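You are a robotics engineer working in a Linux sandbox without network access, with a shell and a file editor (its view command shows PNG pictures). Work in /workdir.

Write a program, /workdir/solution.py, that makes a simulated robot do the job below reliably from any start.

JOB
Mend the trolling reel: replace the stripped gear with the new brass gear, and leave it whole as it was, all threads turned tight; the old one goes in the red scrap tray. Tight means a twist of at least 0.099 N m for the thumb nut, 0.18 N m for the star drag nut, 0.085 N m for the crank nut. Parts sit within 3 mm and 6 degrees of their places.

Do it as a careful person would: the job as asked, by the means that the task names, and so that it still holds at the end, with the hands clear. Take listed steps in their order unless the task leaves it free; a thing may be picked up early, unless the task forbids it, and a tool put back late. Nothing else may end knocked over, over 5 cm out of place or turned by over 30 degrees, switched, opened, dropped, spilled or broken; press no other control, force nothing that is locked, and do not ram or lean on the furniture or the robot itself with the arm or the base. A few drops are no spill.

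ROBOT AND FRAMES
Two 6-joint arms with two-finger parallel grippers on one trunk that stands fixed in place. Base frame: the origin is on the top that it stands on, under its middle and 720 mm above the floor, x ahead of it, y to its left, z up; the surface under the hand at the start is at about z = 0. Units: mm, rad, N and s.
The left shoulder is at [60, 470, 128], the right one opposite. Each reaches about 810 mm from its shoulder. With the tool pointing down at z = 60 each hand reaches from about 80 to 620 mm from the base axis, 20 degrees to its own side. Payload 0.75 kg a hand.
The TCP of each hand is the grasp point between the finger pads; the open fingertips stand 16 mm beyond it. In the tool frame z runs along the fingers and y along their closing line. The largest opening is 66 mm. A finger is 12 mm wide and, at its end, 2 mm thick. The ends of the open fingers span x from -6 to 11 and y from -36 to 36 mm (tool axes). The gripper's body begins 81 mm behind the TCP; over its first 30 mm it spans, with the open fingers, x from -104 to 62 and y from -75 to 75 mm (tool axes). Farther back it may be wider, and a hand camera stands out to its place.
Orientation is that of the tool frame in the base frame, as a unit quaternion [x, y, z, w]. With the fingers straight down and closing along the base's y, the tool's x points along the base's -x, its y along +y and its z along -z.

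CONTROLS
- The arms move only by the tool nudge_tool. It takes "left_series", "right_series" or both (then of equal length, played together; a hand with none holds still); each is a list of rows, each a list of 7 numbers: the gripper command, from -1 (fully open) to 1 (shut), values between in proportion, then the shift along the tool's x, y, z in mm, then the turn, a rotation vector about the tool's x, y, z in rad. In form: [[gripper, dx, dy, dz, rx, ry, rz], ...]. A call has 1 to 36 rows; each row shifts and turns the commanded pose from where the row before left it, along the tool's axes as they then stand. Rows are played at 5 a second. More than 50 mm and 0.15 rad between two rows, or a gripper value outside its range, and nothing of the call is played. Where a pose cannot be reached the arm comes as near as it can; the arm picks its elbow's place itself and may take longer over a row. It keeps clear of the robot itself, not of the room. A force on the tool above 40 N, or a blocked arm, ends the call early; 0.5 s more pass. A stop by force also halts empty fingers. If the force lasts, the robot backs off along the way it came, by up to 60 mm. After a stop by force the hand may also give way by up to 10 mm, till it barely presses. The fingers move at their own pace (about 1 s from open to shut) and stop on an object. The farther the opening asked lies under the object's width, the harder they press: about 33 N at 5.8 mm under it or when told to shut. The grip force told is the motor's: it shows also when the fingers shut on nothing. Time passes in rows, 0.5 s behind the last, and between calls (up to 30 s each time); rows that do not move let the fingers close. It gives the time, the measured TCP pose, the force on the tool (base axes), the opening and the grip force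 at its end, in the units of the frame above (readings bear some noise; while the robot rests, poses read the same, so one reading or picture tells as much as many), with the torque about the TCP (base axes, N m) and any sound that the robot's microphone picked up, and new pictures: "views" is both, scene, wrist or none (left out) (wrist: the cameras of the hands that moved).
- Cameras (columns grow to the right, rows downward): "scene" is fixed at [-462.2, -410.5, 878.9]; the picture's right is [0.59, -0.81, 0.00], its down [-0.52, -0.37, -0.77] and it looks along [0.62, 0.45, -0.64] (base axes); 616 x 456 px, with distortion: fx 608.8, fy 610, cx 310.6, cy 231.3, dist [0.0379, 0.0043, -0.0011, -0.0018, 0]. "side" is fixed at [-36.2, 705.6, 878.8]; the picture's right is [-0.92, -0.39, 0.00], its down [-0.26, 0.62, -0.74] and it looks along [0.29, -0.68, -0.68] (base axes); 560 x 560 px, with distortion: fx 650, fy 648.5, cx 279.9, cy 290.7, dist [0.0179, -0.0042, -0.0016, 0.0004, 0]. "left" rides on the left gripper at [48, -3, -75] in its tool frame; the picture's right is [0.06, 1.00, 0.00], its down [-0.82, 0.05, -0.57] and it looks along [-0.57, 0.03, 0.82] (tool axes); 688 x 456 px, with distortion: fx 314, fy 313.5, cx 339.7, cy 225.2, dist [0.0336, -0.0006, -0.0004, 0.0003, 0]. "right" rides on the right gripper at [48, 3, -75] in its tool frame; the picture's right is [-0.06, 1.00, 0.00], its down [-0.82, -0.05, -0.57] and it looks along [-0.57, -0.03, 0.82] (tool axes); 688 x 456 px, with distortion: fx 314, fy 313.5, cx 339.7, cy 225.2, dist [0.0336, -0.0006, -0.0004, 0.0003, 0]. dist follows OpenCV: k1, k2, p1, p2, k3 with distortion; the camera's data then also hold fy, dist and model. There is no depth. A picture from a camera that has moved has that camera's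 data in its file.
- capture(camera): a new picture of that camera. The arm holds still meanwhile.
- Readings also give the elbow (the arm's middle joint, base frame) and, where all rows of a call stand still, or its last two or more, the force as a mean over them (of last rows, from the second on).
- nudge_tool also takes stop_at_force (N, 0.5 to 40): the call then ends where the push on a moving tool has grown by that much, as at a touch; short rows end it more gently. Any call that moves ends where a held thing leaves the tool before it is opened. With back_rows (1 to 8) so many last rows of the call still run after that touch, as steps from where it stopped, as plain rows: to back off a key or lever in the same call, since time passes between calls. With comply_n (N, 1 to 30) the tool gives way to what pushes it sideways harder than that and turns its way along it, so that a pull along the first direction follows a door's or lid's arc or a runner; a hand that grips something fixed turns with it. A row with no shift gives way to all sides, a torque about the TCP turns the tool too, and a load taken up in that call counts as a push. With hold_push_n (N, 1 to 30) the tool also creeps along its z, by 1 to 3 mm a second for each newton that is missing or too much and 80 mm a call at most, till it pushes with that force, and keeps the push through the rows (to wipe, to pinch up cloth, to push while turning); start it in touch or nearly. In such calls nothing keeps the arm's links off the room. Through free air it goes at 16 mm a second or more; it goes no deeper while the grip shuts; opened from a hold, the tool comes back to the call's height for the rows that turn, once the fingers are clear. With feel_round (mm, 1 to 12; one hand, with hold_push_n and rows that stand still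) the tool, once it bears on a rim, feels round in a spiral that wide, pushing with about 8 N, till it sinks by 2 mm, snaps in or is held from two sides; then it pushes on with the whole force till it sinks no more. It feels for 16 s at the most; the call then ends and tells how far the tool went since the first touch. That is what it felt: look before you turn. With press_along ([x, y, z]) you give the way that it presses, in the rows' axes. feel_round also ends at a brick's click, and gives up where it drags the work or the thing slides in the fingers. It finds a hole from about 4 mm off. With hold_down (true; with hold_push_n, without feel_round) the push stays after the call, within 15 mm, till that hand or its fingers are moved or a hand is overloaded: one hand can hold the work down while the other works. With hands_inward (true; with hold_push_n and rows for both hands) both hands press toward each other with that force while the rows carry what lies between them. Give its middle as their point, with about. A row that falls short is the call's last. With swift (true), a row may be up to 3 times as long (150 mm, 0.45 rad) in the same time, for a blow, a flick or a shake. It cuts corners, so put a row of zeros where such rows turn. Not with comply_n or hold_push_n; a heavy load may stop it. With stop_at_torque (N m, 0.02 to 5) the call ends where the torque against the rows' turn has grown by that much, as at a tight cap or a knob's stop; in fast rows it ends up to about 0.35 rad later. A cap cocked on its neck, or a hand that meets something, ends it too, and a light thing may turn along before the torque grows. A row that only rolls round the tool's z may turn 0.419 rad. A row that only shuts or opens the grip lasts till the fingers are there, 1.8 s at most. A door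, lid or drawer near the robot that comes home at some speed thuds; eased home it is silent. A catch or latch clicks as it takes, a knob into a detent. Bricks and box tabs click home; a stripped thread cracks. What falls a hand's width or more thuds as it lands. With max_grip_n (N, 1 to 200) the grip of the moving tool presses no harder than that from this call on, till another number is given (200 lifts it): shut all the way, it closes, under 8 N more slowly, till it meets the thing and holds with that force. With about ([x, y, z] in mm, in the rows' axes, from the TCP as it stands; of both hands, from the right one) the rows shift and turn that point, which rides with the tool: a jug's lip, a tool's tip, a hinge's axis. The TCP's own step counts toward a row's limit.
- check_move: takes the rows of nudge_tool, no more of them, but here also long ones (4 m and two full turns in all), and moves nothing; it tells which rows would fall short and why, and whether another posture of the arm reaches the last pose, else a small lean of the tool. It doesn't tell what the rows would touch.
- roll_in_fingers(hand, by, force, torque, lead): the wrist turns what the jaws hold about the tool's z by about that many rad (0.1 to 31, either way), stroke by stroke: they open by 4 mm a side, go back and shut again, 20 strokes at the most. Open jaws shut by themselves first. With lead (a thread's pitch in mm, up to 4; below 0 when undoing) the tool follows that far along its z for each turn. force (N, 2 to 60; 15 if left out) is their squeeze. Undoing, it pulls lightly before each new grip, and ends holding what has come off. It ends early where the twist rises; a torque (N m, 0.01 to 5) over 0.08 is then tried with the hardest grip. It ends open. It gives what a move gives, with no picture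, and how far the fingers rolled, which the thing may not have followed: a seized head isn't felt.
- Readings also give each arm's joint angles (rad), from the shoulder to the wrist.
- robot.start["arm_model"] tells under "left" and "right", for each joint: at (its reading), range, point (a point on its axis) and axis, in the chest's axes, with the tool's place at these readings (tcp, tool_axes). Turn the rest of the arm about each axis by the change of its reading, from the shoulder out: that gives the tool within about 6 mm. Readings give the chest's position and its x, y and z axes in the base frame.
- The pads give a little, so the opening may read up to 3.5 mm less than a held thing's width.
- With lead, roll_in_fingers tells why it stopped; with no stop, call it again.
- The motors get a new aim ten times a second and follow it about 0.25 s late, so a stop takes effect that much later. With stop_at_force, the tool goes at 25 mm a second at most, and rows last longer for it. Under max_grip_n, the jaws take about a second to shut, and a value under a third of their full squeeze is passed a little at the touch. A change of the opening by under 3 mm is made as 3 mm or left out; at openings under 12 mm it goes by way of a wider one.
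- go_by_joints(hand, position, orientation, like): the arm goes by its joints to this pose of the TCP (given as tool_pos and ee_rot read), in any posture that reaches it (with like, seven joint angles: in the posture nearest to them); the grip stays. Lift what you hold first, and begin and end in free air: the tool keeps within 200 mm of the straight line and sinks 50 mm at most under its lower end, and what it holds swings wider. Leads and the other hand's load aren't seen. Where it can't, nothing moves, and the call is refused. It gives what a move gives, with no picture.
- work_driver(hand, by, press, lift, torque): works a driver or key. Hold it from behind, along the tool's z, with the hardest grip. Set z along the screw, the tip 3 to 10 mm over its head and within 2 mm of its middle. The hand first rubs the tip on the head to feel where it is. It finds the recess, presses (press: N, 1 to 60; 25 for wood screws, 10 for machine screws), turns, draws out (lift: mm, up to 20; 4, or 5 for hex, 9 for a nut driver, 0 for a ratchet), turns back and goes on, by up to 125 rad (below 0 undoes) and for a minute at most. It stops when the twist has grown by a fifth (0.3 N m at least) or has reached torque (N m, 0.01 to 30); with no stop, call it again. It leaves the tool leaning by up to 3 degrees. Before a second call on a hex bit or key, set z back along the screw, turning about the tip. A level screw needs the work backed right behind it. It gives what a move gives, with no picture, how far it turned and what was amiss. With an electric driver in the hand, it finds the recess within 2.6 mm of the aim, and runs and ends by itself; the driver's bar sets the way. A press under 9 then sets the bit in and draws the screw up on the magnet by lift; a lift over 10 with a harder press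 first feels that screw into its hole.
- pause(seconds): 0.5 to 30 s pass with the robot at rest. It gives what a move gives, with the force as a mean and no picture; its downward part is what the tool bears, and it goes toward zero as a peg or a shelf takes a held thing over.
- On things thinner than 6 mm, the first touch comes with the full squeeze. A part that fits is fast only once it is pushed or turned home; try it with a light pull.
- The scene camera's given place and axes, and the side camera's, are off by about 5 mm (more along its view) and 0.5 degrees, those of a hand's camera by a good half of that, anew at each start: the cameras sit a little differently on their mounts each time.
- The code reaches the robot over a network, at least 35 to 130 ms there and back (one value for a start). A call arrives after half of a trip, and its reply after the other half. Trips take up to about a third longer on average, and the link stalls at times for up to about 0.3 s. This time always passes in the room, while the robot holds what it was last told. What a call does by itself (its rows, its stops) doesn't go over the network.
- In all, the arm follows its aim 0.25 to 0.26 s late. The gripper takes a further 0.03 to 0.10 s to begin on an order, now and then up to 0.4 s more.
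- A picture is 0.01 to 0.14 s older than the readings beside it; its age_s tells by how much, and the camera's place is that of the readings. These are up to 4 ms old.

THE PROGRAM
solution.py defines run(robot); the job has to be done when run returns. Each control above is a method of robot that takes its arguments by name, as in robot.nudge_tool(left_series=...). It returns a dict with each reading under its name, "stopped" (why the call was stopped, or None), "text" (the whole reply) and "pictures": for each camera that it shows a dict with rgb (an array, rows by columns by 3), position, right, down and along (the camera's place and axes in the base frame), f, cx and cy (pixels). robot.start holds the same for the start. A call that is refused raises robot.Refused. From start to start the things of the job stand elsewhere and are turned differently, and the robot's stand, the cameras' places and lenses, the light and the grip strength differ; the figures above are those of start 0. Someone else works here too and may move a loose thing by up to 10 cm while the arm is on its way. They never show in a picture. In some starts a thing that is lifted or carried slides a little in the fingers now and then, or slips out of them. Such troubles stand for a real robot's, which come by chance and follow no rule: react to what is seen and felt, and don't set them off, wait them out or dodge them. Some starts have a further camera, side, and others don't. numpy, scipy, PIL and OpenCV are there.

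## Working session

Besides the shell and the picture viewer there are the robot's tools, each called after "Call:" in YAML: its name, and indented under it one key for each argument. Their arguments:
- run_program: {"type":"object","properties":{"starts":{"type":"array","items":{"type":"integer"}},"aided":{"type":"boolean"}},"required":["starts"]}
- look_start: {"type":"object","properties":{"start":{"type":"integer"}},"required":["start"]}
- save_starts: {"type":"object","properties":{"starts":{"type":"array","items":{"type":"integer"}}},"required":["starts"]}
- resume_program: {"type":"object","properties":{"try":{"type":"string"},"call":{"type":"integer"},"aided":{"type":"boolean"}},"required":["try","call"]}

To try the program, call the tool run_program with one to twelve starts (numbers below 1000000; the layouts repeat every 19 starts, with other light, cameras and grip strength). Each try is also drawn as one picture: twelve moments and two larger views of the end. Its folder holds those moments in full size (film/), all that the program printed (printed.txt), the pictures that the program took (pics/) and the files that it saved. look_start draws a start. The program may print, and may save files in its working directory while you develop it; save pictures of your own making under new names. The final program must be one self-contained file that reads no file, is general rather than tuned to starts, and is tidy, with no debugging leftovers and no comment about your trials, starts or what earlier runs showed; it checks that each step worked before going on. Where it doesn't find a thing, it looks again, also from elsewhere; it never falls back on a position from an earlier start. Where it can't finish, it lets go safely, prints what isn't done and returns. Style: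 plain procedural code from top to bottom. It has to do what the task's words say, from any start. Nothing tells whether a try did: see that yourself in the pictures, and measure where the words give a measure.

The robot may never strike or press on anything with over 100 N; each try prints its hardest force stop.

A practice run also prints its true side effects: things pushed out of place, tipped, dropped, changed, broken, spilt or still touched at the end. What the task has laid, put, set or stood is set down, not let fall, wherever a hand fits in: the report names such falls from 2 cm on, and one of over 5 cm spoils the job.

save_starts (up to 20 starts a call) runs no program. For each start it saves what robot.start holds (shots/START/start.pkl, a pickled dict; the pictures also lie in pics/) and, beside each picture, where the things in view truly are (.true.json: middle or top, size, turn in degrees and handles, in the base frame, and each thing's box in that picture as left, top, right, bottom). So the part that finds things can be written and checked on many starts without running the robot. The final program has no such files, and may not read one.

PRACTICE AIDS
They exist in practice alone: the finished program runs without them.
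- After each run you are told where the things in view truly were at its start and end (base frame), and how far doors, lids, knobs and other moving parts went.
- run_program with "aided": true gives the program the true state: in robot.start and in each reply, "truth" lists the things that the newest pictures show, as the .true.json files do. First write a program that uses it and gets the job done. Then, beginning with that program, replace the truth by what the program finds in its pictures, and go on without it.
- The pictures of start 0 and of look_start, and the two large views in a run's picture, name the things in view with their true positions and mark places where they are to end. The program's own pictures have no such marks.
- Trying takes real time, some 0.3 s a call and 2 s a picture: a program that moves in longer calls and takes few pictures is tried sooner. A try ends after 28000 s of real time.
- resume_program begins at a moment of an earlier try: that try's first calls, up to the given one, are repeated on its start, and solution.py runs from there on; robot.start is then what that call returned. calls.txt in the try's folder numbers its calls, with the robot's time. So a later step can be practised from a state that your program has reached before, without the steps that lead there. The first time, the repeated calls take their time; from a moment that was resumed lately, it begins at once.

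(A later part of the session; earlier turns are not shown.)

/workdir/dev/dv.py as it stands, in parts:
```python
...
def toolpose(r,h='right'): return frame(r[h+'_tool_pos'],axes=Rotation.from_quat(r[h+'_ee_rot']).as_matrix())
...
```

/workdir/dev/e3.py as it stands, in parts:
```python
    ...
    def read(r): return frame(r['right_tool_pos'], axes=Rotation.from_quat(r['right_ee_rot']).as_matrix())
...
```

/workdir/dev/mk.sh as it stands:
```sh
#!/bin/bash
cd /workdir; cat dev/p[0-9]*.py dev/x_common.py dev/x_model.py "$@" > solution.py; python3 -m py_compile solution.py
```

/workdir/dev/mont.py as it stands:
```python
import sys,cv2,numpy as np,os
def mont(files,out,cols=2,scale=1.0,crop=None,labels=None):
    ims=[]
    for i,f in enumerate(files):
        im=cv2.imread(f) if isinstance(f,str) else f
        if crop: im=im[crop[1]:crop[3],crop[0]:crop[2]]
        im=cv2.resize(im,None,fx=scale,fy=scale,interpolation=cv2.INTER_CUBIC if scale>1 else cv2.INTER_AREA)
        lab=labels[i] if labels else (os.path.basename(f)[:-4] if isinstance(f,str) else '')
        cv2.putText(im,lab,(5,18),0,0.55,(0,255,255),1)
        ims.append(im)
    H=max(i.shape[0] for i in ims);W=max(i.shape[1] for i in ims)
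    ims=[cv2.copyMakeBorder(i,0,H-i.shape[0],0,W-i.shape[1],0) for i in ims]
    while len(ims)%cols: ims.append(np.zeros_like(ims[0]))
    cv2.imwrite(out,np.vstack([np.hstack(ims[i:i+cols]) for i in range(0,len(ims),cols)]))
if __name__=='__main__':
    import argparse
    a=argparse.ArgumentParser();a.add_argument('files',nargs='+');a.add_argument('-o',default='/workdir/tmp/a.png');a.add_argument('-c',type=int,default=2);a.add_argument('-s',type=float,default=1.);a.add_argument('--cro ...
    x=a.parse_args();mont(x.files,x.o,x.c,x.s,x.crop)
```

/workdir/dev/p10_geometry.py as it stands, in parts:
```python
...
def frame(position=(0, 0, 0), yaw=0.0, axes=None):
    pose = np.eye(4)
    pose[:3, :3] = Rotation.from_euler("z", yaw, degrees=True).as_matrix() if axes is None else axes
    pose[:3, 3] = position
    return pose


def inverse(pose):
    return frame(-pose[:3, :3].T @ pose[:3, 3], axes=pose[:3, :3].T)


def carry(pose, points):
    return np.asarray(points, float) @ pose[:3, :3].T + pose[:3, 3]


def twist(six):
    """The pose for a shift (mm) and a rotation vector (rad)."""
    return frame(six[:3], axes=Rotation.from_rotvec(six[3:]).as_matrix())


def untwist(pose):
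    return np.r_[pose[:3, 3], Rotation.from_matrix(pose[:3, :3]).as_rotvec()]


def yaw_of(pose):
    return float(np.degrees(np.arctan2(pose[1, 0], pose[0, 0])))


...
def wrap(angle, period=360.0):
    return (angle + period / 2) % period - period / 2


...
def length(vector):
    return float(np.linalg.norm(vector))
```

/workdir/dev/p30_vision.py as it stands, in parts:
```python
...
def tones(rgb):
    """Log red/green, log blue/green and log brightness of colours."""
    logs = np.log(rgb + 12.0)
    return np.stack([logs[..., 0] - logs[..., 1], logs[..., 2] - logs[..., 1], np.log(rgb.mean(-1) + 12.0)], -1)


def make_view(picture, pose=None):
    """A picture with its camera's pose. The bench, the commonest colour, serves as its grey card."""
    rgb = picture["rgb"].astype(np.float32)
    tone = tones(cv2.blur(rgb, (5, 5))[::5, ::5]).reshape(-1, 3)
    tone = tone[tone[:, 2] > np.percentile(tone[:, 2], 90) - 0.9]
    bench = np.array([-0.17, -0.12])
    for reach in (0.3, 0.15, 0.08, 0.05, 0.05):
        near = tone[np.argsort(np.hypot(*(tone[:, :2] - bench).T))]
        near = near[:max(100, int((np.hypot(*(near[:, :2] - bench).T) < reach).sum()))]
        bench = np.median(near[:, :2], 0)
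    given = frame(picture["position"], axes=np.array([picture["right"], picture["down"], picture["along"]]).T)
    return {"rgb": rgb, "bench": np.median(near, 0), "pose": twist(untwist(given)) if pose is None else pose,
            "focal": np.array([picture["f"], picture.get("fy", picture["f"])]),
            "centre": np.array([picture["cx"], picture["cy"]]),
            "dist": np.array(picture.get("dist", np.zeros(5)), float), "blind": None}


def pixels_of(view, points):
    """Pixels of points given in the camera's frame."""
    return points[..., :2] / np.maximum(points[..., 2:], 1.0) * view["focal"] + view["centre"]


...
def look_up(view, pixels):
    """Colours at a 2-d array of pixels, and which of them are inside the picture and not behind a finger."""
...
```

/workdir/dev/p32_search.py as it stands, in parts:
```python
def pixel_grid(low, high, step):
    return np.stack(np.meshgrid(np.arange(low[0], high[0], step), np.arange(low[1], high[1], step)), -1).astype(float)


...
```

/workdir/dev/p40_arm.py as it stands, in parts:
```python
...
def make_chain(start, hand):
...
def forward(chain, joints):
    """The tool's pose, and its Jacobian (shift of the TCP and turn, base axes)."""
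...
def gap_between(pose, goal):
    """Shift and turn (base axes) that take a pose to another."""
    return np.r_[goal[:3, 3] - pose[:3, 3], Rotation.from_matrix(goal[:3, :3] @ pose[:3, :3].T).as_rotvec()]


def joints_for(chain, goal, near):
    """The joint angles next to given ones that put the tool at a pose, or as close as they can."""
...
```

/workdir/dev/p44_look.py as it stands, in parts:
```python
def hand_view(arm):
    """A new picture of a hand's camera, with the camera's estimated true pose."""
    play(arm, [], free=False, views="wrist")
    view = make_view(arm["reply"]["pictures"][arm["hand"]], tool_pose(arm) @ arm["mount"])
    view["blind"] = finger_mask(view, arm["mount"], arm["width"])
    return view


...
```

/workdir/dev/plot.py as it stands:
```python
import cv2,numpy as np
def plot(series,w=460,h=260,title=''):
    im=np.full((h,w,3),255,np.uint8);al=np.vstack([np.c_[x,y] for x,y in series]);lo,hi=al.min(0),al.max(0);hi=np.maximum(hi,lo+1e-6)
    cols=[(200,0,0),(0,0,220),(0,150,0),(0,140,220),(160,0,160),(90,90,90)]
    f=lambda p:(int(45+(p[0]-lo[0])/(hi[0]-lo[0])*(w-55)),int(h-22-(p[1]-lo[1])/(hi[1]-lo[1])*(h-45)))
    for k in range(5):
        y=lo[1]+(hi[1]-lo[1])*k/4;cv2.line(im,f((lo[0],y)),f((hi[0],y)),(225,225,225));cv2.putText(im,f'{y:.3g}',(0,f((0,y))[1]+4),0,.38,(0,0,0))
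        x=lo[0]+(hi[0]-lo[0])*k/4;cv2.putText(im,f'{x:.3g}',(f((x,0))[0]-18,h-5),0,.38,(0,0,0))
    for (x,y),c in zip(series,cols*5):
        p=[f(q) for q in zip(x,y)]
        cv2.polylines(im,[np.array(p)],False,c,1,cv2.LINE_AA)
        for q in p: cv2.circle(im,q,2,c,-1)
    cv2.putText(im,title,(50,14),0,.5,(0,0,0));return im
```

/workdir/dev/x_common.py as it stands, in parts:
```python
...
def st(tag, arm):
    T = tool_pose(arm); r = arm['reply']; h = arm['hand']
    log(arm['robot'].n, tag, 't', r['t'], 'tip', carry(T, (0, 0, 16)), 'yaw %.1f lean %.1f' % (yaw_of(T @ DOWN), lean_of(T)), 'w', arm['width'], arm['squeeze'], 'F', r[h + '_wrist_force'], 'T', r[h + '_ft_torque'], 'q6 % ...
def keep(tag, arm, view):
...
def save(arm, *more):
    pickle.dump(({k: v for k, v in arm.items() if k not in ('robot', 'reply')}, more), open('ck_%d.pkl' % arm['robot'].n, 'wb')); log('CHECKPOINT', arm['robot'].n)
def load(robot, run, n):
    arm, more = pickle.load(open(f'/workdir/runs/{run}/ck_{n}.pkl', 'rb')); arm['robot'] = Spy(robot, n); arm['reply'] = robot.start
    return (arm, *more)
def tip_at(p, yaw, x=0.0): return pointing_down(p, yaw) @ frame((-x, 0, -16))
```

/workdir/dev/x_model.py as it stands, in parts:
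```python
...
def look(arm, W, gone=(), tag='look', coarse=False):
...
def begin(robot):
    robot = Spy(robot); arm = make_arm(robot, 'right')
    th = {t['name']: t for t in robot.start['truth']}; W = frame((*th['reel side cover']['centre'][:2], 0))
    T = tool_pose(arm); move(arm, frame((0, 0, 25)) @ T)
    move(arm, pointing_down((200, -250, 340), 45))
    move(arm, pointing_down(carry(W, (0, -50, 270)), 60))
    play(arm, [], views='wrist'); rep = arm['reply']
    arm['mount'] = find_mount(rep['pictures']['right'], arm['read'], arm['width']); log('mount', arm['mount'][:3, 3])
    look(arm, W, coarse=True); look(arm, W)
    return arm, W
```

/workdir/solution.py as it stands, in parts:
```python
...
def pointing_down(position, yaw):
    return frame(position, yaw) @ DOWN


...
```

```bash
cd /workdir; cat dev/e3.py dev/e4.py; ls runs/005_start0 runs/006_start0 runs/004_start0; cat dev/base0.py
```

```text
import pickle
def run(robot):
    r = robot.start
    ch = make_chain(r, 'right')
    th = {t['name']: t for t in r['truth']}
    x, y = th['crank nut']['centre'][:2]
    def read(r): return frame(r['right_tool_pos'], axes=Rotation.from_quat(r['right_ee_rot']).as_matrix())
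    q0 = np.array(r['right_joint angles'])[ch['moving']]
    cmd = frame(r['right_tool_pos'], axes=np.diag([-1., 1, -1]))
    log = []
    def play(poses, tag, still=1):
        nonlocal cmd, r
        rows = []
        for p in poses:
            rows.append([-1.0] + untwist(inverse(cmd) @ p).tolist()); cmd = p
        r = robot.nudge_tool(right_series=rows + [[-1.0, 0, 0, 0, 0, 0, 0]] * still)
        log.append((tag, cmd, {k: v for k, v in r.items() if k not in ('pictures', 'truth')}))
    def line(goal, n=20):
        g = gap_between(cmd, goal)
        return [frame(cmd[:3, 3] + g[:3] * s, axes=Rotation.from_rotvec(g[3:] * s).as_matrix() @ cmd[:3, :3]) for s in np.arange(1, n + 1) / n]
    D = np.diag([-1., 1, -1, 1])
    play(line(frame((200, -250, 340), 45) @ D), 'go')
    play(line(frame((x + 20, y, 215), 60) @ D), 'go')
    c = joints_for(ch, cmd, np.array(r['right_joint angles'])[ch['moving']])
    for j, step in enumerate((.002, .006, .004, .003, .003, .003)):
        for s in [1] * 10 + [-1] * 20 + [1] * 10:
            c[j] += s * step
            play([forward(ch, c)[0]], ('step', j))
    W = np.array([.004, .018, .010, .004, .005, .007])
    for k in range(6):
        d = np.random.RandomState(k).choice([-1, 1], 6) * W * 2.5
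        play([forward(ch, c + d)[0]], 'off', 3)
        play([forward(ch, c)[0]], 'back', 3)
        play([forward(ch, c + W * a * (-1) ** i)[0] for i, a in enumerate(np.linspace(2.2, 0, 12)) for _ in range(2)], 'degauss', 3)
    play([], 'wait', 20)
    pickle.dump((robot.start['arm_model'], log), open('log.pkl', 'wb'))
import pickle
def run(robot):
    r = robot.start
    ch = make_chain(r, 'right')
    th = {t['name']: t for t in r['truth']}
    x, y = th['crank nut']['centre'][:2]
    cmd = frame(r['right_tool_pos'], axes=np.diag([-1., 1, -1]))
    log = []
    def play(poses, tag, still=1):
        nonlocal cmd, r
        rows = []
        for p in poses:
            rows.append([-1.0] + untwist(inverse(cmd) @ p).tolist()); cmd = p
        r = robot.nudge_tool(right_series=rows + [[-1.0, 0, 0, 0, 0, 0, 0]] * still)
        log.append((tag, cmd, {k: v for k, v in r.items() if k not in ('pictures', 'truth')}))
    def line(goal, n=20):
        g = gap_between(cmd, goal)
        return [frame(cmd[:3, 3] + g[:3] * s, axes=Rotation.from_rotvec(g[3:] * s).as_matrix() @ cmd[:3, :3]) for s in np.arange(1, n + 1) / n]
    D = np.diag([-1., 1, -1, 1])
    play(line(frame((200, -250, 340), 45) @ D), 'go')
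    play(line(frame((x + 20, y, 215), 60) @ D), 'go')
    c = joints_for(ch, cmd, np.array(r['right_joint angles'])[ch['moving']])
    for j, step in enumerate((.001, .004, .002, .0015, .0015, .0015)):
        for s in [1] * 10 + [-1] * 20 + [1] * 10:
            c[j] += s * step
            play([forward(ch, c + [0, 0, 0, 0, 0, .04])[0], forward(ch, c)[0]], ('step', j))
    pickle.dump((robot.start['arm_model'], log), open('log.pkl', 'wb'))
runs/004_start0:
calls.txt
film
film.png
log.pkl
pics
printed.txt
solution.py

runs/005_start0:
calls.txt
film
film.png
log.pkl
pics
printed.txt
solution.py

runs/006_start0:
calls.txt
film
film.png
log.txt
pics
printed.txt
solution.py
import numpy as np, cv2, pickle, time, os
from scipy.spatial.transform import Rotation as Rot
np.set_printoptions(precision=2, suppress=True, linewidth=200)
DOWN = np.diag([-1.0, 1.0, -1.0])
def down(yaw): return Rot.from_euler('z', yaw, degrees=True).as_matrix() @ DOWN
def pose(r, h='right'): return np.array(r[h+'_tool_pos'], float), Rot.from_quat(r[h+'_ee_rot']).as_matrix()
def rows_between(p0, R0, p1, R1, g, step=30., turn=0.12):
    rv = Rot.from_matrix(R0.T @ R1).as_rotvec()
    n = int(max(1, np.ceil(np.linalg.norm(p1-p0)/step), np.ceil(np.linalg.norm(rv)/turn)))
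    out = []; R = R0
    for i in range(n):
        out.append([g, *(R.T @ (p1-p0)/n), *(rv/n)]); R = R @ Rot.from_rotvec(rv/n).as_matrix()
    return [[float(x) for x in r] for r in out]
def show(tag, r, h='right'):
    p, R = pose(r, h)
    print(tag, 't', r['t'], p, Rot.from_matrix(R @ DOWN.T).as_rotvec(degrees=True), 'F', r[h+'_wrist_force'], 'T', r[h+'_ft_torque'], 'w', r[h+'_width'], r[h+'_finger_force'], r[h+'_joint angles'], r['stopped'])
```

```bash
cd /workdir; cat > tmp/s3.py <<'E'
exec(open('/workdir/dev/dv.py').read())
from plot import plot
st=pickle.load(open('shots/0/start.pkl','rb'))
def est(ch,rep,h='right'):
    a=np.array(rep[h+'_joint angles'])[ch['moving']];T=toolpose(rep,h)
    F,J=forward(ch,a);w=np.array([1/.04]*3+[1/.0006]*3)
    A=np.vstack([J*w[:,None],np.eye(6)/.0007]);b=np.r_[gap_between(F,T)*w,np.zeros(6)]
    return a+np.linalg.lstsq(A,b,rcond=None)[0]
ims=[]
for run in('004','005'):
    m,log=pickle.load(open(f'runs/{run}_start0/log.pkl','rb'))
    ch=make_chain({**st,'arm_model':m},'right')
    Q=np.array([est(ch,r) for _,_,r in log]);C=np.array([joints_for(ch,c,q) for (_,c,_),q in zip(log,Q)])
    for j in range(6):
        i=[k for k,l in enumerate(log) if l[0]==('step',j)]
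        ims.append(plot([((C[i,j]-C[i[0],j])*1e3,(Q[i,j]-C[i[0],j])*1e3)],title=f'{run} J{j+1}',w=400,h=260))
    for k,l in enumerate(log):
        if l[0] in('off','back','degauss','wait'): print(l[0],((C[k]-Q[k])*1e3).round(1))
mont(ims,'tmp/a.png',4,1)
E
python3 tmp/s3.py
```

```text
off [-1.2 -6.2 14.7  6.7 -7.3  2.3]
back [  4.4 -42.2   4.   10.3 -13.7  -5.9]
degauss [ -2.1 -27.4  10.5   5.9 -11.7  -9.7]
off [ 3.9 -9.1  3.6  4.5 -9.3 -6.4]
back [ -3.5 -47.1  21.3  10.3 -15.1 -12.5]
degauss [  0.4 -30.   16.2   5.1  -8.5  -2.7]
off [ -4.5  -9.9  24.4   5.8 -19.   -3.2]
back [  2.3 -43.3   6.8   7.8 -12.5  -9.8]
degauss [ -0.7 -23.3   8.5   8.3  -9.1  -7.7]
off [ -5.7 -40.4  14.4  10.9 -11.4 -11.9]
back [ 1.9 -7.1  2.6  5.1 -5.3 -5.3]
degauss [ -1.9 -24.4   9.5   8.1  -8.9  -9.2]
off [ -5.6 -41.5  17.6   9.9  -7.8 -13.2]
back [ -0.2 -10.4   6.    3.9 -13.3  -9.1]
degauss [ -1.1 -22.1   9.3   5.   -8.1  -3.6]
off [ -1.7 -38.8  12.5  10.6  -8.3 -12.8]
back [-7.2 -4.8 -5.2  5.1 -0.6 -9.5]
degauss [  0.9 -27.2   7.4   5.1  -3.2  -3.4]
wait [  0.5 -26.4   7.7   5.4  -3.9  -3.7]
```

View /workdir/tmp/a.png

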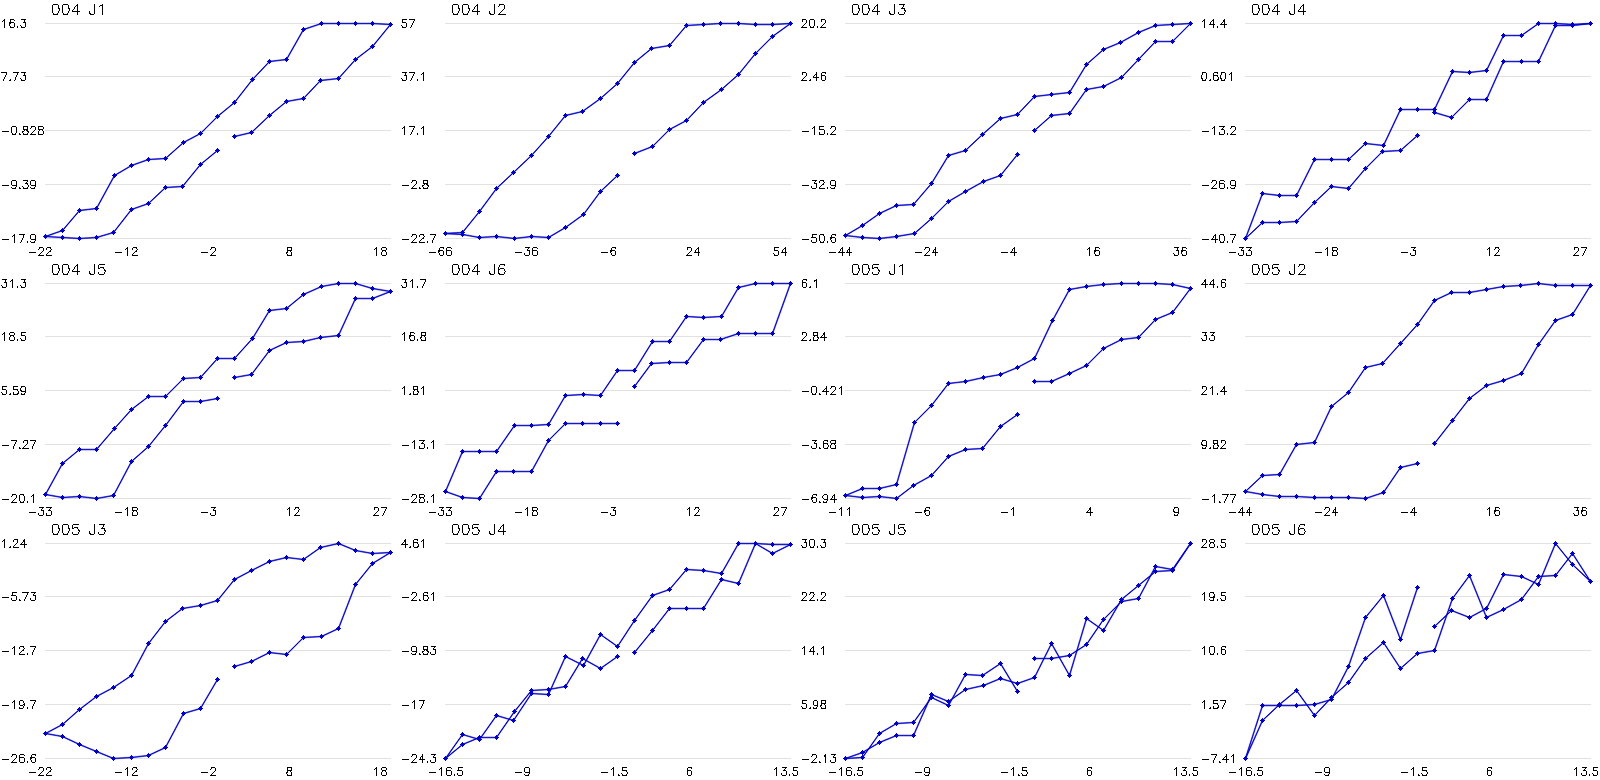

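```bash
cd /workdir; cat >> tmp/s3.py <<'E'
print('----')
ims=[]
m,log=pickle.load(open(f'runs/004_start0/log.pkl','rb'));log=log[2:]
ch=make_chain({**st,'arm_model':m},'right')
Q=np.array([est(ch,r) for _,_,r in log]);C=np.array([joints_for(ch,c,q) for (_,c,_),q in zip(log,Q)])
tau=np.array([forward(ch,q)[1].T@np.r_[np.array(r['right_wrist_force'])/1000,r['right_ft_torque']] for (_,_,r),q in zip(log,Q)])
for j in range(6):
    i=[k for k,l in enumerate(log) if l[0]==('step',j)]
    p=np.polyfit((C-Q)[i,j],tau[i,j],1);print(j,p,np.std(np.polyval(p,(C-Q)[i,j])-tau[i,j]),'tau range',tau[i,j].min(),tau[i,j].max())
    ims.append(plot([(((C-Q)[i,j])*1e3,tau[i,j])],title=f'J{j+1}',w=400,h=260))
    ims.append(plot([(np.arange(len(i)),tau[i,j])],title=f'J{j+1}',w=400,h=260))
mont(ims,'tmp/a.png',4,1)
E
python3 tmp/s3.py | tail -7
```

```text
----
0 [-93.16  -0.15] 0.23266818742047862 tau range -0.675151110787861 0.710758955746353
1 [-66.37  -1.38] 0.49993868350105997 tau range -1.9797251765415207 2.884203790243301
2 [-413.72    6.15] 1.4166965862986092 tau range -3.242846914085626 5.057670169327068
3 [-34.56   0.2 ] 0.09198404515980364 tau range -0.3873562816717629 0.2872471496077555
4 [-148.95   -1.6 ] 0.42334297673705124 tau range -1.9569334955977258 2.244138095920587
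5 [-3.13 -0.03] 0.02746000352134227 tau range -0.07845728464774743 0.054879722002306924
```

View /workdir/tmp/a.png

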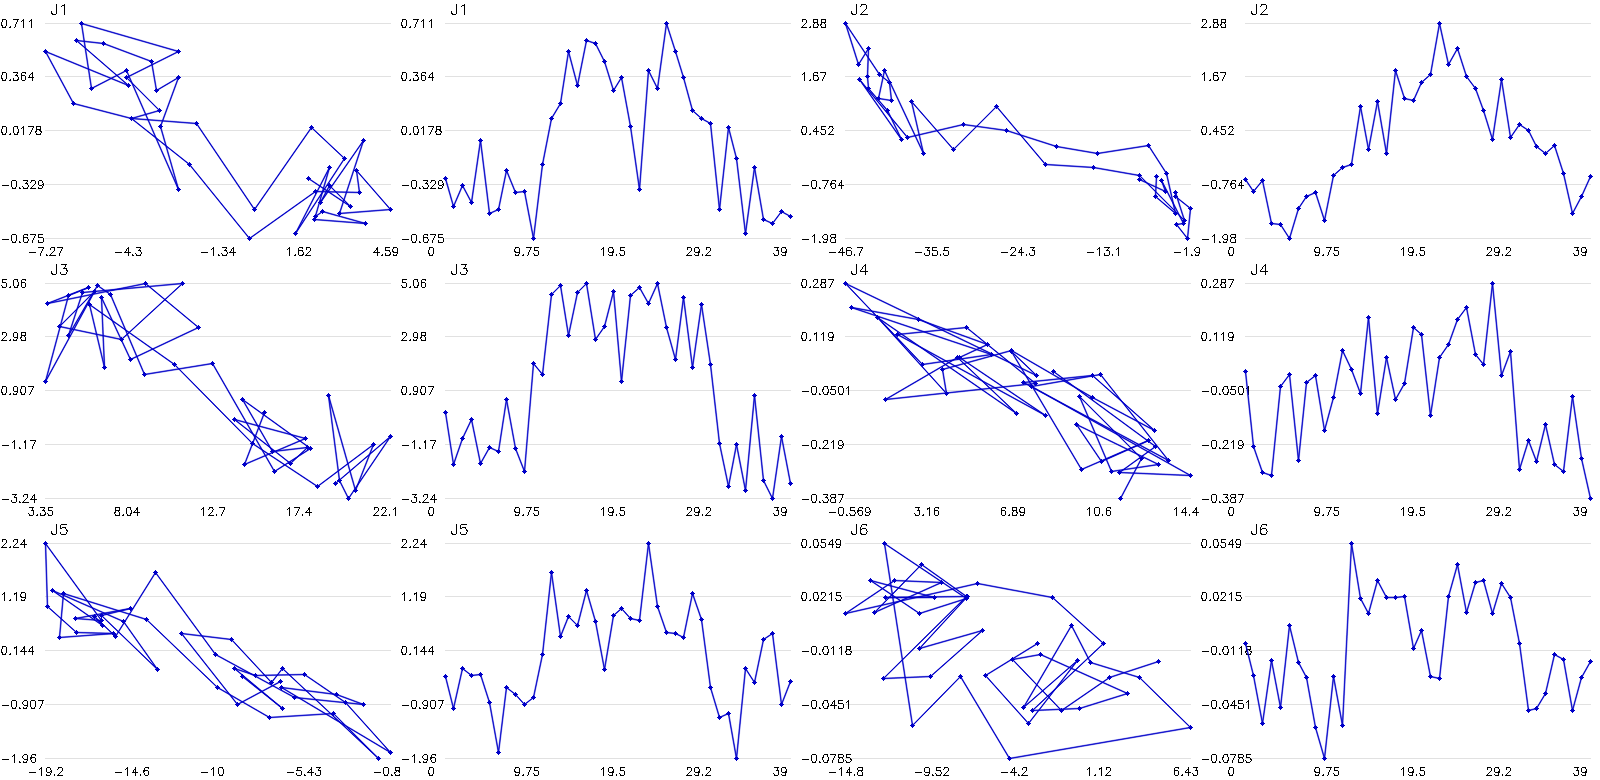

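```bash
cd /workdir; cat > dev/p42_motion.py <<'E'
# ---------------------------------------------------------------------------------------------
# Moving. An arm's record holds its read joints, the command that it follows, and the estimated
# errors of the readings (a lasting part, and one that changes with the posture). Goals are true
# poses. A joint sticks while its command leads it by less than its friction band; so it is
# commanded past its goal by that much, and afterwards back to the middle of the band.
# ---------------------------------------------------------------------------------------------

DOWN = np.diag([-1.0, 1.0, -1.0, 1.0])
FULL_OPENING = 66.0
FINGERTIPS = 16.0
SAG = np.array([0, -0.012, 0, 0, 0, 0])
SLACK = np.array([3.0, 18.0, 6.0, 2.5, 3.0, 3.5]) / 1000
LASTING_ERROR = np.radians([1.5, 1.5, 1.5, 3.0, 3.0, 4.0])
POSTURE_ERROR = np.radians([0.2, 0.25, 0.25, 0.25, 0.3, 0.4])
SHOULDER, ROLL = np.eye(6)[1], np.eye(6)[5]


def tips_at(position, yaw):
    """The tool's pose when it points down with its fingertips at a position."""
    return frame(position, yaw) @ DOWN @ frame((0, 0, -FINGERTIPS))


def make_arm(robot, hand):
    arm = {"robot": robot, "hand": hand, "chain": make_chain(robot.start, hand), "grip": -1.0, "mount": None,
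           "bench": None, "errors": np.zeros(12), "doubt": np.diag(np.r_[LASTING_ERROR, POSTURE_ERROR] ** 2),
           "band": np.array([SAG - SLACK, SAG + SLACK])}
    take_readings(arm, robot.start)
    arm["command"] = at_ease(arm)
    return arm


def take_readings(arm, reply):
    """The joint angles are those that agree best with all the rounded readings."""
    hand, chain = arm["hand"], arm["chain"]
    angles = np.array(reply[hand + "_joint angles"])[chain["moving"]]
    read = frame(reply[hand + "_tool_pos"], axes=Rotation.from_quat(reply[hand + "_ee_rot"]).as_matrix())
    pose, jacobian = forward(chain, angles)
    weights = np.repeat([0.02, 1.0], 3)
    slopes = jacobian * weights[:, None]
    joints = angles + np.linalg.solve(slopes.T @ slopes + np.eye(6), slopes.T @ (gap_between(pose, read) * weights))
    moved = length((joints - arm.get("joints", joints)) * (1, 1, 1, 1, 1, 0.15))
    keep = np.repeat([1.0, np.exp(-moved / 0.6)], 6)
    arm["errors"] *= keep
    arm["doubt"] = arm["doubt"] * np.outer(keep, keep) + np.diag((1 - keep ** 2) * np.tile(POSTURE_ERROR, 2) ** 2)
    arm.update(joints=joints, reply=reply, width=reply[hand + "_width"], squeeze=reply[hand + "_finger_force"])


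def joint_errors(arm):
    return arm["errors"][:6] + arm["errors"][6:]


def tool_pose(arm):
    """The tool's true pose."""
    return forward(arm["chain"], arm["joints"] + joint_errors(arm))[0]


def tips_of(arm):
    return carry(tool_pose(arm), (0, 0, FINGERTIPS))


def joints_at(arm, goal, near=None):
    """What the joints read when the tool truly is at a pose."""
    errors = joint_errors(arm)
    return joints_for(arm["chain"], goal, (arm["joints"] if near is None else near) + errors) - errors


def at_ease(arm, joints=None):
    """The command under which the joints rest where they are."""
    return (arm["joints"] if joints is None else joints) + arm["band"].mean(0)


def rows_for(arm, commands):
    """Rows that take the command through the given joint angles."""
    poses = [forward(arm["chain"], joints)[0] for joints in [arm["command"], *commands]]
    return [[arm["grip"], *np.round(untwist(inverse(a) @ b), 6).tolist()] for a, b in zip(poses, poses[1:])]


def play(arm, commands, **options):
    """Command the joints through the given angles, a row each. False if the arm was stopped."""
    for first in range(0, len(commands), 36):
        part = commands[first:first + 36]
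        reply = arm["robot"].nudge_tool(**{arm["hand"] + "_series": rows_for(arm, part)}, **options)
        take_readings(arm, reply)
        arm["command"] = at_ease(arm) if reply["stopped"] else np.array(part[-1])
        if reply["stopped"]:
            return False
    return True


def straight_path(arm, goal, pace=25.0):
    """Joint readings along the straight way to a pose, pace mm apart. The wrist rolls within its range."""
    start, near, path = tool_pose(arm), arm["joints"], []
    roll = joints_at(arm, goal)[5]
    roll = wrap(roll, 2 * np.pi) if abs(roll) > arm["chain"]["range"][5, 1] else roll
    level = goal @ twist([0, 0, 0, 0, 0, -np.radians(yaw_of(inverse(start) @ goal))])
    gap = gap_between(start, level)
    count = int(np.ceil(max(1e-6, length(gap[:3]) / pace, (length(gap[3:]) + abs(roll - near[5])) / 0.1)))
    for share in np.arange(1, count + 1) / count:
        step = twist(gap * share)
        near = joints_at(arm, frame(start[:3, 3] + step[:3, 3], axes=step[:3, :3] @ start[:3, :3]), near)
        path.append(np.r_[near[:5], arm["joints"][5] + (roll - arm["joints"][5]) * share])
    return path


def follow(arm, path, free=True, **options):
    """Take the joints along a path. In free air, what they still lag at its end corrects their friction bands."""
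    path = np.array([arm["joints"], *path])
    ways = np.sign(np.diff(path, axis=0)) * (np.ptp(path, axis=0) > 0.0007)
    commands = list(at_ease(arm, path[1:]) + ways * np.ptp(arm["band"], axis=0) / 2)
    if not play(arm, commands + commands[-1:] * 3 + [at_ease(arm, path[-1])], **options):
        return False
    if free:
        short = np.clip(path[-1] - arm["joints"], -0.02, 0.02) * np.abs(ways[-1])
        other_side = 0.8 if length(path[-1, :5] - path[0, :5]) > 0.15 else 0.35
        arm["band"] += short * np.where(np.array([[-1], [1]]) == ways[-1], 0.8, other_side)
        arm["band"] = arm["band"].mean(0) + np.outer([-0.5, 0.5], np.ptp(arm["band"], axis=0).clip(SLACK, SLACK * 3.5))
    return True


def move(arm, goal, pace=25.0, **options):
    return follow(arm, straight_path(arm, goal, pace), **options)


def miss(arm, goal):
    """How far the fingertips are from where a pose would have them: sideways and in height (mm), and in angle."""
    gap = carry(goal, (0, 0, FINGERTIPS)) - tips_of(arm)
    return length(gap[:2]), abs(gap[2]), float(np.degrees(length(gap_between(tool_pose(arm), goal)[3:])))


def trim(arm, goal):
    """Shift the fingertips sideways with the wrist alone. A small roll to and fro shakes its joints loose."""
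    pose, jacobian = forward(arm["chain"], arm["joints"] + joint_errors(arm))
    slopes = jacobian[:2, 3:5] + np.cross(jacobian[3:, 3:5].T, pose[:3, 2] * FINGERTIPS).T[:2]
    step = np.linalg.lstsq(slopes, (carry(goal, (0, 0, FINGERTIPS)) - tips_of(arm))[:2], rcond=None)[0]
    command = np.r_[at_ease(arm)[:3], arm["command"][3:5] + step * 0.9, arm["command"][5]]
    play(arm, [command + ROLL * 0.04, command, command])


def settle(arm, goal, within=0.3, height=0.8):
    """Go to a pose in free air, and trim until the readings say that the tool is there."""
    for _ in range(12):
        off = miss(arm, goal)
        if off[0] > 2.5 or off[1] > height or off[2] > 1.2:
            move(arm, goal, 20.0)
        elif off[0] > within:
            trim(arm, goal)
        else:
            return True
    return False


def set_grip(arm, opening, force=200, rows=4):
    arm["grip"] = float(np.clip(1 - 2 * opening / FULL_OPENING, -1, 1))
    play(arm, [at_ease(arm)] * rows, max_grip_n=force)


def roll(arm, angle, pace=0.4, **options):
    """Turn the last joint by an angle (rad; positive is clockwise from above) and leave the others as they are."""
    count = int(np.ceil(abs(angle) / pace + 1e-9))
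    return play(arm, [arm["command"] + ROLL * angle * min(k + 1, count) / count for k in range(count + 1)], **options)


E
python3 - <<'E'
import re
s=open('/workdir/dev/p44_look.py').read()
s=s.replace('''    play(arm, [], free=False, views="wrist")
    view = make_view(arm["reply"]["pictures"][arm["hand"]], tool_pose(arm) @ arm["mount"])
''','''    play(arm, [arm["command"]], views="wrist")
    view = make_view(arm["reply"]["pictures"][arm["hand"]], tool_pose(arm) @ arm["mount"], arm["bench"])
''')
open('/workdir/dev/p44_look.py','w').write(s)
s=open('/workdir/dev/p30_vision.py').read()
a=s.index('def make_view');b=s.index('def pixels_of')
s=s[:a]+'''def make_view(picture, pose=None, bench=None):
    """A picture with its camera's pose, and with the bench's colour in it as a grey card."""
    given = frame(picture["position"], axes=np.array([picture["right"], picture["down"], picture["along"]]).T)
    view = {"rgb": picture["rgb"].astype(np.float32), "pose": twist(untwist(given)) if pose is None else pose,
            "focal": np.array([picture["f"], picture.get("fy", picture["f"])]),
            "centre": np.array([picture["cx"], picture["cy"]]),
            "dist": np.array(picture.get("dist", np.zeros(5)), float), "blind": None}
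    view["bench"] = bench_tone(view) if bench is None else bench
    return view


def bench_tone(view):
    """The commonest bright colour of the part of the bench that lies between the arms."""
    spots = np.dstack([pixel_grid((-20, -380), (330, 380), 5), np.zeros((152, 70))])
    rgb, seen = look_up(view, pixels_of(view, carry(inverse(view["pose"]), spots)))
    tone = tones(cv2.blur(rgb, (3, 3)))[seen] if seen.sum() > 200 else tones(view["rgb"][::8, ::8]).reshape(-1, 3)
    tone = tone[tone[:, 2] > np.percentile(tone[:, 2], 90) - 0.9]
    middle = np.array([-0.17, -0.12])
    for reach in (0.3, 0.15, 0.08, 0.05, 0.05):
        away = np.hypot(*(tone[:, :2] - middle).T)
        near = tone[away <= max(reach, np.percentile(away, 5))]
        middle = np.median(near[:, :2], 0)
    return np.median(near, 0)


'''+s[b:]
open('/workdir/dev/p30_vision.py','w').write(s)
s=open('/workdir/dev/x_common.py').read()
s=s.replace("def tip_at(p, yaw, x=0.0): return pointing_down(p, yaw) @ frame((-x, 0, -16))","def tip_at(p, yaw, x=0.0): return tips_at(p, yaw) @ frame((-x, 0, 0))\ndef tr(arm, *names):\n    for t in arm['reply'].get('truth') or []:\n        if any(n in t['name'] for n in names): log('     T', t['name'], t['centre'], 'yaw', t['yaw'], 'tilt', t['tilt'], t['size'], t['foot_top_z'])")
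s=s.replace("log(arm['robot'].n, tag, 't', r['t'], 'tip', carry(T, (0, 0, 16)),","log(arm['robot'].n, tag, 't', r['t'], 'tip', carry(T, (0, 0, 16)).round(1),")
open('/workdir/dev/x_common.py','w').write(s)
s=open('/workdir/dev/x_model.py').read()
s=s.replace("pointing_down((200, -250, 340), 45)","tips_at((200, -250, 324), 45)").replace("pointing_down(carry(W, (0, -50, 270)), 60)","tips_at(carry(W, (0, -50, 254)), 60)")
s=s.replace("play(arm, [], views='wrist'); rep = arm['reply']","play(arm, [arm['command']], views='wrist'); rep = arm['reply']; arm['bench'] = make_view(rep['pictures']['right'])['bench']")
s=s.replace("arm['read']","forward(arm['chain'], arm['joints'])[0]")
open('/workdir/dev/x_model.py','w').write(s)
E
cat > dev/e6.py <<'E'
def settle2(arm, g, **k):
    n = arm['robot'].n; ok = settle(arm, g, **k); log('   settle', ok, arm['robot'].n - n, np.array(miss(arm, g)), (arm['band'] * 1000).round(0).tolist())
def run(robot):
    arm, W = begin(robot); robot = arm['robot']
    set_grip(arm, 28)
    for z in (180, 164):
        g = tip_at(carry(W, (-20, 0, z)), 0)
        settle2(arm, g); look(arm, W)
    roll(arm, 2.9 - arm['joints'][5]); st('rolled', arm); look(arm, W)
    yaw = yaw_of(tool_pose(arm) @ DOWN)
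    g = tip_at(carry(W, (-20, 0, 149)), yaw)
    settle2(arm, g); st('at', arm); look(arm, W)
    save(arm, W)
    for k in range(9):
        set_grip(arm, 0, 15, 6); st('grip', arm); z0 = tips_of(arm)[2]
        roll(arm, -5.8); st('rolled', arm)
        c = arm['command']
        play(arm, [c - SHOULDER * 0.035] * 4, views='wrist'); st('pulled', arm); tr(arm, 'crank', 'star')
        if tips_of(arm)[2] > z0 + 5: break
        play(arm, [at_ease(arm)])
        set_grip(arm, 28); st('open', arm)
        roll(arm, 2.9 - arm['joints'][5]); st('back', arm)
        g = tip_at(carry(W, (-20, 0, 150 + k)), yaw)
        settle2(arm, g, height=1.5)
    move(arm, frame((0, 0, 30)) @ tool_pose(arm)); look(arm, W, ('nut',)); tr(arm, 'crank', 'star')
    save(arm, W)
E
dev/mk.sh dev/e6.py
```

```text
(no output)
```

Call:
run_program:
  starts: [0]
  aided: true

```text
start 0: the program ran to its end; ended at 179 s after 105 calls; force stops 0; side effects: reel crank nut is still touched; picture: runs/008_start0/film.png
truly, at the start (base frame, mm): new brass gear middle [245.0, -94.0, 8.0], turned -46.0 degrees; reel side cover middle [125.0, -110.0, 100.0], turned -90.0 degrees; reel crank middle [105.0, -110.0, 154.0], turned -90.0 degrees; thumb nut middle [133.0, -79.0, 113.0], turned -90.0 degrees; thumb nut middle [133.0, -141.0, 113.0], turned -90.0 degrees; star drag nut middle [105.0, -112.0, 123.0], turned -90.0 degrees; crank nut middle [105.0, -110.0, 153.0], turned -90.0 degrees; red scrap tray top [137.0, 147.0, 4.0], turned -85.0 degrees; rod handle leaflet middle [444.0, 630.0, 133.0], turned -90.0 degrees; reel leaflet middle [435.0, -146.0, 133.0], turned -107.0 degrees; reel seat middle [176.0, 765.0, 36.0], turned -74.0 degrees; blue trim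 ring middle [40.0, 633.0, 4.0], turned -121.0 degrees
truly, at the end (base frame, mm): new brass gear middle [245.0, -94.0, 8.0], turned -46.0 degrees; reel side cover middle [125.0, -110.0, 100.0], turned -90.0 degrees; reel crank middle [105.0, -110.0, 154.0], turned -90.0 degrees; thumb nut middle [133.0, -79.0, 113.0], turned -90.0 degrees; thumb nut middle [133.0, -141.0, 113.0], turned -90.0 degrees; star drag nut middle [105.0, -112.0, 123.0], turned -90.0 degrees; crank nut middle [104.0, -110.0, 196.0], turned 45.0 degrees; red scrap tray top [137.0, 147.0, 4.0], turned -85.0 degrees; rod handle leaflet middle [444.0, 630.0, 133.0], turned -90.0 degrees; red scrap tray middle [137.0, 147.0, 13.0], turned -85.0 degrees; reel leaflet middle [435.0, -146.0, 133.0], turned -107.0 degrees; reel seat middle [176.0, 765.0, 36.0], turned -74.0 degrees; blue trim ring middle [40.0, 633.0, 4.0], turned -121.0 degrees
```

```bash
cd /workdir; cut -c1-200 runs/008_start0/log.txt | grep -v "star drag\|reel crank"; ls runs/008_start0/pics runs/008_start0/v
```

```text
mount [ 51.6    4.51 -77.04]
5 look share 0.81 277 [-0.75 -2.91  5.57 -2.88  1.42  5.42] err [-1.97  0.26 -0.07  0.77  2.75 -7.23]
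6 look share 0.82 278 [ 0.1   0.45 -0.16 -0.25 -0.13  0.08] err [-1.88  0.39 -0.22  0.69  2.83 -7.16]
   settle False 12 [1.06 0.33 0.63] [[-4.0, -30.0, -13.0, 1.0, -1.0, 0.0], [2.0, 4.0, -1.0, 6.0, 2.0, 5.0]]
20 look share 0.81 427 [-0.62 -0.41 -0.2  -0.06 -0.22  0.05] err [-1.65  0.3  -0.05  0.53  2.8  -6.95]
   settle True 11 [0.23 0.32 0.13] [[-1.0, -33.0, -16.0, 1.0, -2.0, 2.0], [5.0, -0.0, -4.0, 7.0, 2.0, 5.0]]
32 look share 0.79 390 [ 0.11 -0.09 -0.23 -0.04 -0.13 -0.03] err [-1.62  0.32 -0.02  0.46  2.78 -6.89]
33 rolled t 49.3 tip [ 105.  -109.2  164. ] yaw -76.2 lean 0.1 w 28.1 0.0 F [0.7, -1.0, -3.7] T [0.18, 0.06, 0.02] q6 2.90
34 look share 0.80 532 [-0.02 -0.56  0.08 -0.43 -0.29  0.14] err [-1.47  0.41 -0.13  0.25  3.03 -6.84]
   settle False 12 [0.24 0.59 0.41] [[1.0, -34.0, -13.0, 1.0, -2.0, 2.0], [6.0, -0.0, -0.0, 4.0, 2.0, 7.0]]
46 at t 66.7 tip [ 104.8 -110.1  149.6] yaw -76.6 lean 0.2 w 28.1 0.2 F [0.5, -0.5, -2.0] T [0.11, 0.06, -0.03] q6 2.91
47 look share 0.82 562 [ 0.27 -0.13 -0.19 -0.18 -0.1  -0.13] err [-1.49  0.47 -0.18  0.21  3.07 -6.72]
CHECKPOINT 47
48 grip t 69.4 tip [ 105.  -110.   149.6] yaw -76.5 lean 0.3 w 16.9 12.6 F [1.3, 3.2, 0.5] T [-0.13, 0.16, 0.05] q6 2.90
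49 rolled t 73.2 tip [ 105.6 -109.   150.5] yaw -104.8 lean 0.4 w 16.6 13.0 F [-0.2, 5.2, 0.5] T [-0.22, -0.12, -0.06] q6 -2.89
50 pulled t 74.9 tip [ 105.7 -109.   150.6] yaw -104.7 lean 0.6 w 16.6 16.2 F [2.9, 24.3, -3.5] T [-0.21, -0.11, -0.07] q6 -2.89
     T crank nut [105.0, -110.0, 154.0] yaw -137.0 tilt 0 [18.0, 18.0, 15.0] [146.0, 161.0]
52 open t 77.1 tip [ 105.7 -109.1  150.5] yaw -104.7 lean 0.7 w 27.6 0.0 F [1.0, 5.3, 2.3] T [-0.22, 0.13, -0.03] q6 -2.89
53 back t 81.0 tip [ 105.8 -109.2  150.8] yaw -76.6 lean 0.7 w 27.6 0.1 F [1.2, 4.0, 1.0] T [-0.12, 0.02, 0.02] q6 2.90
   settle True 2 [0.21 0.77 0.96] [[1.0, -34.0, -13.0, 1.0, -2.0, 2.0], [6.0, -0.0, -0.0, 4.0, 2.0, 7.0]]
56 grip t 85.3 tip [ 105.1 -109.8  150.8] yaw -77.4 lean 0.6 w 16.6 12.9 F [1.7, 6.5, 2.3] T [-0.3, 0.19, 0.0] q6 2.92
57 rolled t 89.1 tip [ 105.1 -109.6  151.4] yaw -105.3 lean 0.7 w 16.4 15.5 F [-0.2, 0.7, 0.5] T [0.19, -0.11, 0.02] q6 -2.88
58 pulled t 90.5 tip [ 105.4 -109.7  151.4] yaw -105.2 lean 0.9 w 16.4 15.5 F [1.4, 21.5, -3.6] T [-0.22, -0.09, -0.03] q6 -2.88
     T crank nut [105.0, -110.0, 155.0] yaw -168.0 tilt 0 [18.0, 18.0, 15.0] [147.0, 162.0]
60 open t 92.8 tip [ 105.3 -109.8  151.3] yaw -105.5 lean 0.9 w 28.3 0.1 F [1.2, 9.2, 3.9] T [-0.27, 0.1, -0.04] q6 -2.88
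61 back t 96.7 tip [ 105.  -110.   151.4] yaw -76.3 lean 0.8 w 28.3 0.1 F [0.4, -0.3, -1.7] T [0.09, 0.06, -0.01] q6 2.90
   settle True 0 [0.02 0.44 0.84] [[1.0, -34.0, -13.0, 1.0, -2.0, 2.0], [6.0, -0.0, -0.0, 4.0, 2.0, 7.0]]
62 grip t 98.5 tip [ 105.3 -110.1  151.4] yaw -76.6 lean 0.9 w 17.2 12.5 F [2.4, 7.9, 4.5] T [-0.34, 0.2, -0.01] q6 2.90
63 rolled t 102.3 tip [ 105.1 -110.   152. ] yaw -104.7 lean 0.9 w 17.2 12.9 F [0.1, -0.1, 0.2] T [0.28, -0.03, -0.06] q6 -2.89
64 pulled t 103.7 tip [ 105.1 -110.   152.1] yaw -104.2 lean 1.0 w 17.2 12.2 F [1.5, 17.9, -3.8] T [-0.2, -0.12, -0.03] q6 -2.90
     T crank nut [105.0, -110.0, 156.0] yaw 161.0 tilt 0 [18.0, 18.0, 15.0] [148.0, 163.0]
66 open t 106.5 tip [ 105.1 -110.1  152.1] yaw -104.6 lean 1.0 w 28.1 0.0 F [1.6, 5.5, 1.0] T [-0.23, 0.11, 0.02] q6 -2.89
67 back t 110.3 tip [ 104.2 -110.1  152.1] yaw -76.4 lean 1.0 w 28.1 0.1 F [-0.3, 6.0, 1.8] T [-0.3, -0.07, 0.05] q6 2.90
   settle False 12 [0.56 0.97 0.76] [[-2.0, -33.0, -16.0, 2.0, -1.0, -3.0], [4.0, 2.0, -1.0, 4.0, 3.0, 4.0]]
80 grip t 127.6 tip [ 105.2 -110.1  153.1] yaw -77.0 lean 0.6 w 16.9 12.1 F [0.4, -5.9, -0.6] T [0.33, -0.14, 0.04] q6 2.92
81 rolled t 131.5 tip [ 105.  -110.3  153.8] yaw -105.6 lean 0.4 w 16.9 12.2 F [1.2, 3.4, 1.4] T [-0.25, 0.04, -0.05] q6 -2.87
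82 pulled t 132.9 tip [ 105.  -110.3  153.9] yaw -105.1 lean 0.5 w 16.6 16.3 F [0.9, 18.3, -6.4] T [-0.22, -0.1, -0.01] q6 -2.88
     T crank nut [105.0, -110.0, 157.0] yaw 133.0 tilt 0 [18.0, 18.0, 15.0] [149.0, 164.0]
84 open t 135.2 tip [ 104.9 -110.3  153.9] yaw -105.6 lean 0.5 w 27.8 0.1 F [1.2, 4.1, 1.4] T [-0.29, 0.14, 0.02] q6 -2.87
85 back t 139.2 tip [ 105.1 -110.1  154.2] yaw -75.5 lean 0.5 w 27.8 0.0 F [-0.2, -4.3, -5.3] T [0.24, -0.1, 0.09] q6 2.89
   settle True 0 [0.12 1.22 0.91] [[-2.0, -33.0, -16.0, 2.0, -1.0, -3.0], [4.0, 2.0, -1.0, 4.0, 3.0, 4.0]]
86 grip t 141.0 tip [ 105.1 -110.1  154.3] yaw -75.9 lean 0.5 w 16.6 13.0 F [0.7, 0.5, -1.0] T [-0.17, 0.17, -0.01] q6 2.89
87 rolled t 144.8 tip [ 105.2 -110.   154.6] yaw -103.7 lean 0.4 w 16.4 15.3 F [-1.1, -4.8, -0.3] T [0.35, -0.15, -0.02] q6 -2.91
88 pulled t 146.3 tip [ 105.3 -110.   154.7] yaw -103.7 lean 0.5 w 16.4 15.7 F [1.1, 13.5, -1.8] T [-0.19, -0.05, 0.03] q6 -2.91
     T crank nut [105.0, -110.0, 157.0] yaw 102.0 tilt 0 [18.0, 18.0, 15.0] [150.0, 165.0]
90 open t 148.7 tip [ 105.3 -110.   154.7] yaw -103.9 lean 0.5 w 28.3 0.1 F [-0.6, 1.2, 1.3] T [-0.25, 0.09, -0.05] q6 -2.90
91 back t 152.5 tip [ 105.3 -110.2  154.9] yaw -76.3 lean 0.4 w 28.3 0.0 F [0.6, 3.5, 0.7] T [-0.2, 0.16, 0.0] q6 2.90
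   settle True 3 [0.26 1.11 0.8 ] [[-2.0, -33.0, -16.0, 2.0, -1.0, -3.0], [4.0, 2.0, -1.0, 4.0, 3.0, 4.0]]
95 grip t 158.1 tip [ 105.3 -109.9  155.1] yaw -77.4 lean 0.5 w 17.2 12.6 F [0.0, -1.2, 1.5] T [0.25, -0.17, 0.02] q6 2.92
96 rolled t 161.9 tip [ 105.1 -109.7  156. ] yaw -105.2 lean 0.5 w 17.2 12.4 F [0.8, -1.7, -1.1] T [0.3, 0.0, -0.07] q6 -2.88
97 pulled t 163.3 tip [ 105.2 -109.7  156. ] yaw -105.2 lean 0.6 w 17.2 12.5 F [1.2, 14.2, -3.4] T [-0.21, -0.08, 0.0] q6 -2.88
     T crank nut [105.0, -110.0, 158.0] yaw 73.0 tilt 0 [18.0, 18.0, 15.0] [151.0, 166.0]
99 open t 165.6 tip [ 105.3 -109.6  156.2] yaw -105.9 lean 0.6 w 28.1 0.0 F [0.4, -1.7, -2.5] T [0.07, 0.09, 0.01] q6 -2.87
100 back t 169.5 tip [ 105.  -109.7  156.4] yaw -76.5 lean 0.6 w 28.1 0.0 F [-0.1, 5.1, 1.8] T [-0.31, -0.08, 0.07] q6 2.90
   settle True 0 [0.27 1.37 0.64] [[-2.0, -33.0, -16.0, 2.0, -1.0, -3.0], [4.0, 2.0, -1.0, 4.0, 3.0, 4.0]]
101 grip t 171.3 tip [ 105.1 -109.6  156.4] yaw -77.0 lean 0.6 w 16.6 12.5 F [-0.7, -1.9, -0.1] T [0.28, -0.17, -0.03] q6 2.91
102 rolled t 175.2 tip [ 105.3 -109.7  157.2] yaw -105.0 lean 0.7 w 16.6 12.8 F [1.1, 2.1, 0.1] T [-0.23, 0.01, -0.02] q6 -2.89
103 pulled t 176.6 tip [ 105.  -110.1  163.6] yaw -104.9 lean 1.8 w 16.6 12.3 F [0.8, 13.9, 2.0] T [-0.29, -0.08, -0.01] q6 -2.89
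     T crank nut [105.0, -110.0, 166.0] yaw 45.0 tilt 2 [18.0, 18.0, 15.0] [158.0, 174.0]
105 look share 0.75 332 [-0.4  -0.76 -0.43 -0.43 -0.24 -0.02] err [-1.38  0.54 -0.22  0.21  3.17 -6.6 ]
     T crank nut [104.0, -110.0, 196.0] yaw 45.0 tilt 2 [18.0, 18.0, 15.0] [188.0, 204.0]
CHECKPOINT 105
runs/008_start0/pics:
000_left.json
000_left.png
000_right.json
000_right.png
000_scene.json
000_scene.png
000_side.json
000_side.png
005_right.json
005_right.png
006_right.json
006_right.png
007_right.json
007_right.png
025_right.json
025_right.png
040_right.json
040_right.png
042_right.json
042_right.png
058_right.json
058_right.png
063_right.json
063_right.png
073_right.json
073_right.png
081_right.json
081_right.png
103_right.json
103_right.png
110_right.json
110_right.png
121_right.json
121_right.png
129_right.json
129_right.png
131_right.json
131_right.png

runs/008_start0/v:
0005.pkl
0006.pkl
0020.pkl
0032.pkl
0034.pkl
0047.pkl
0105.pkl
```

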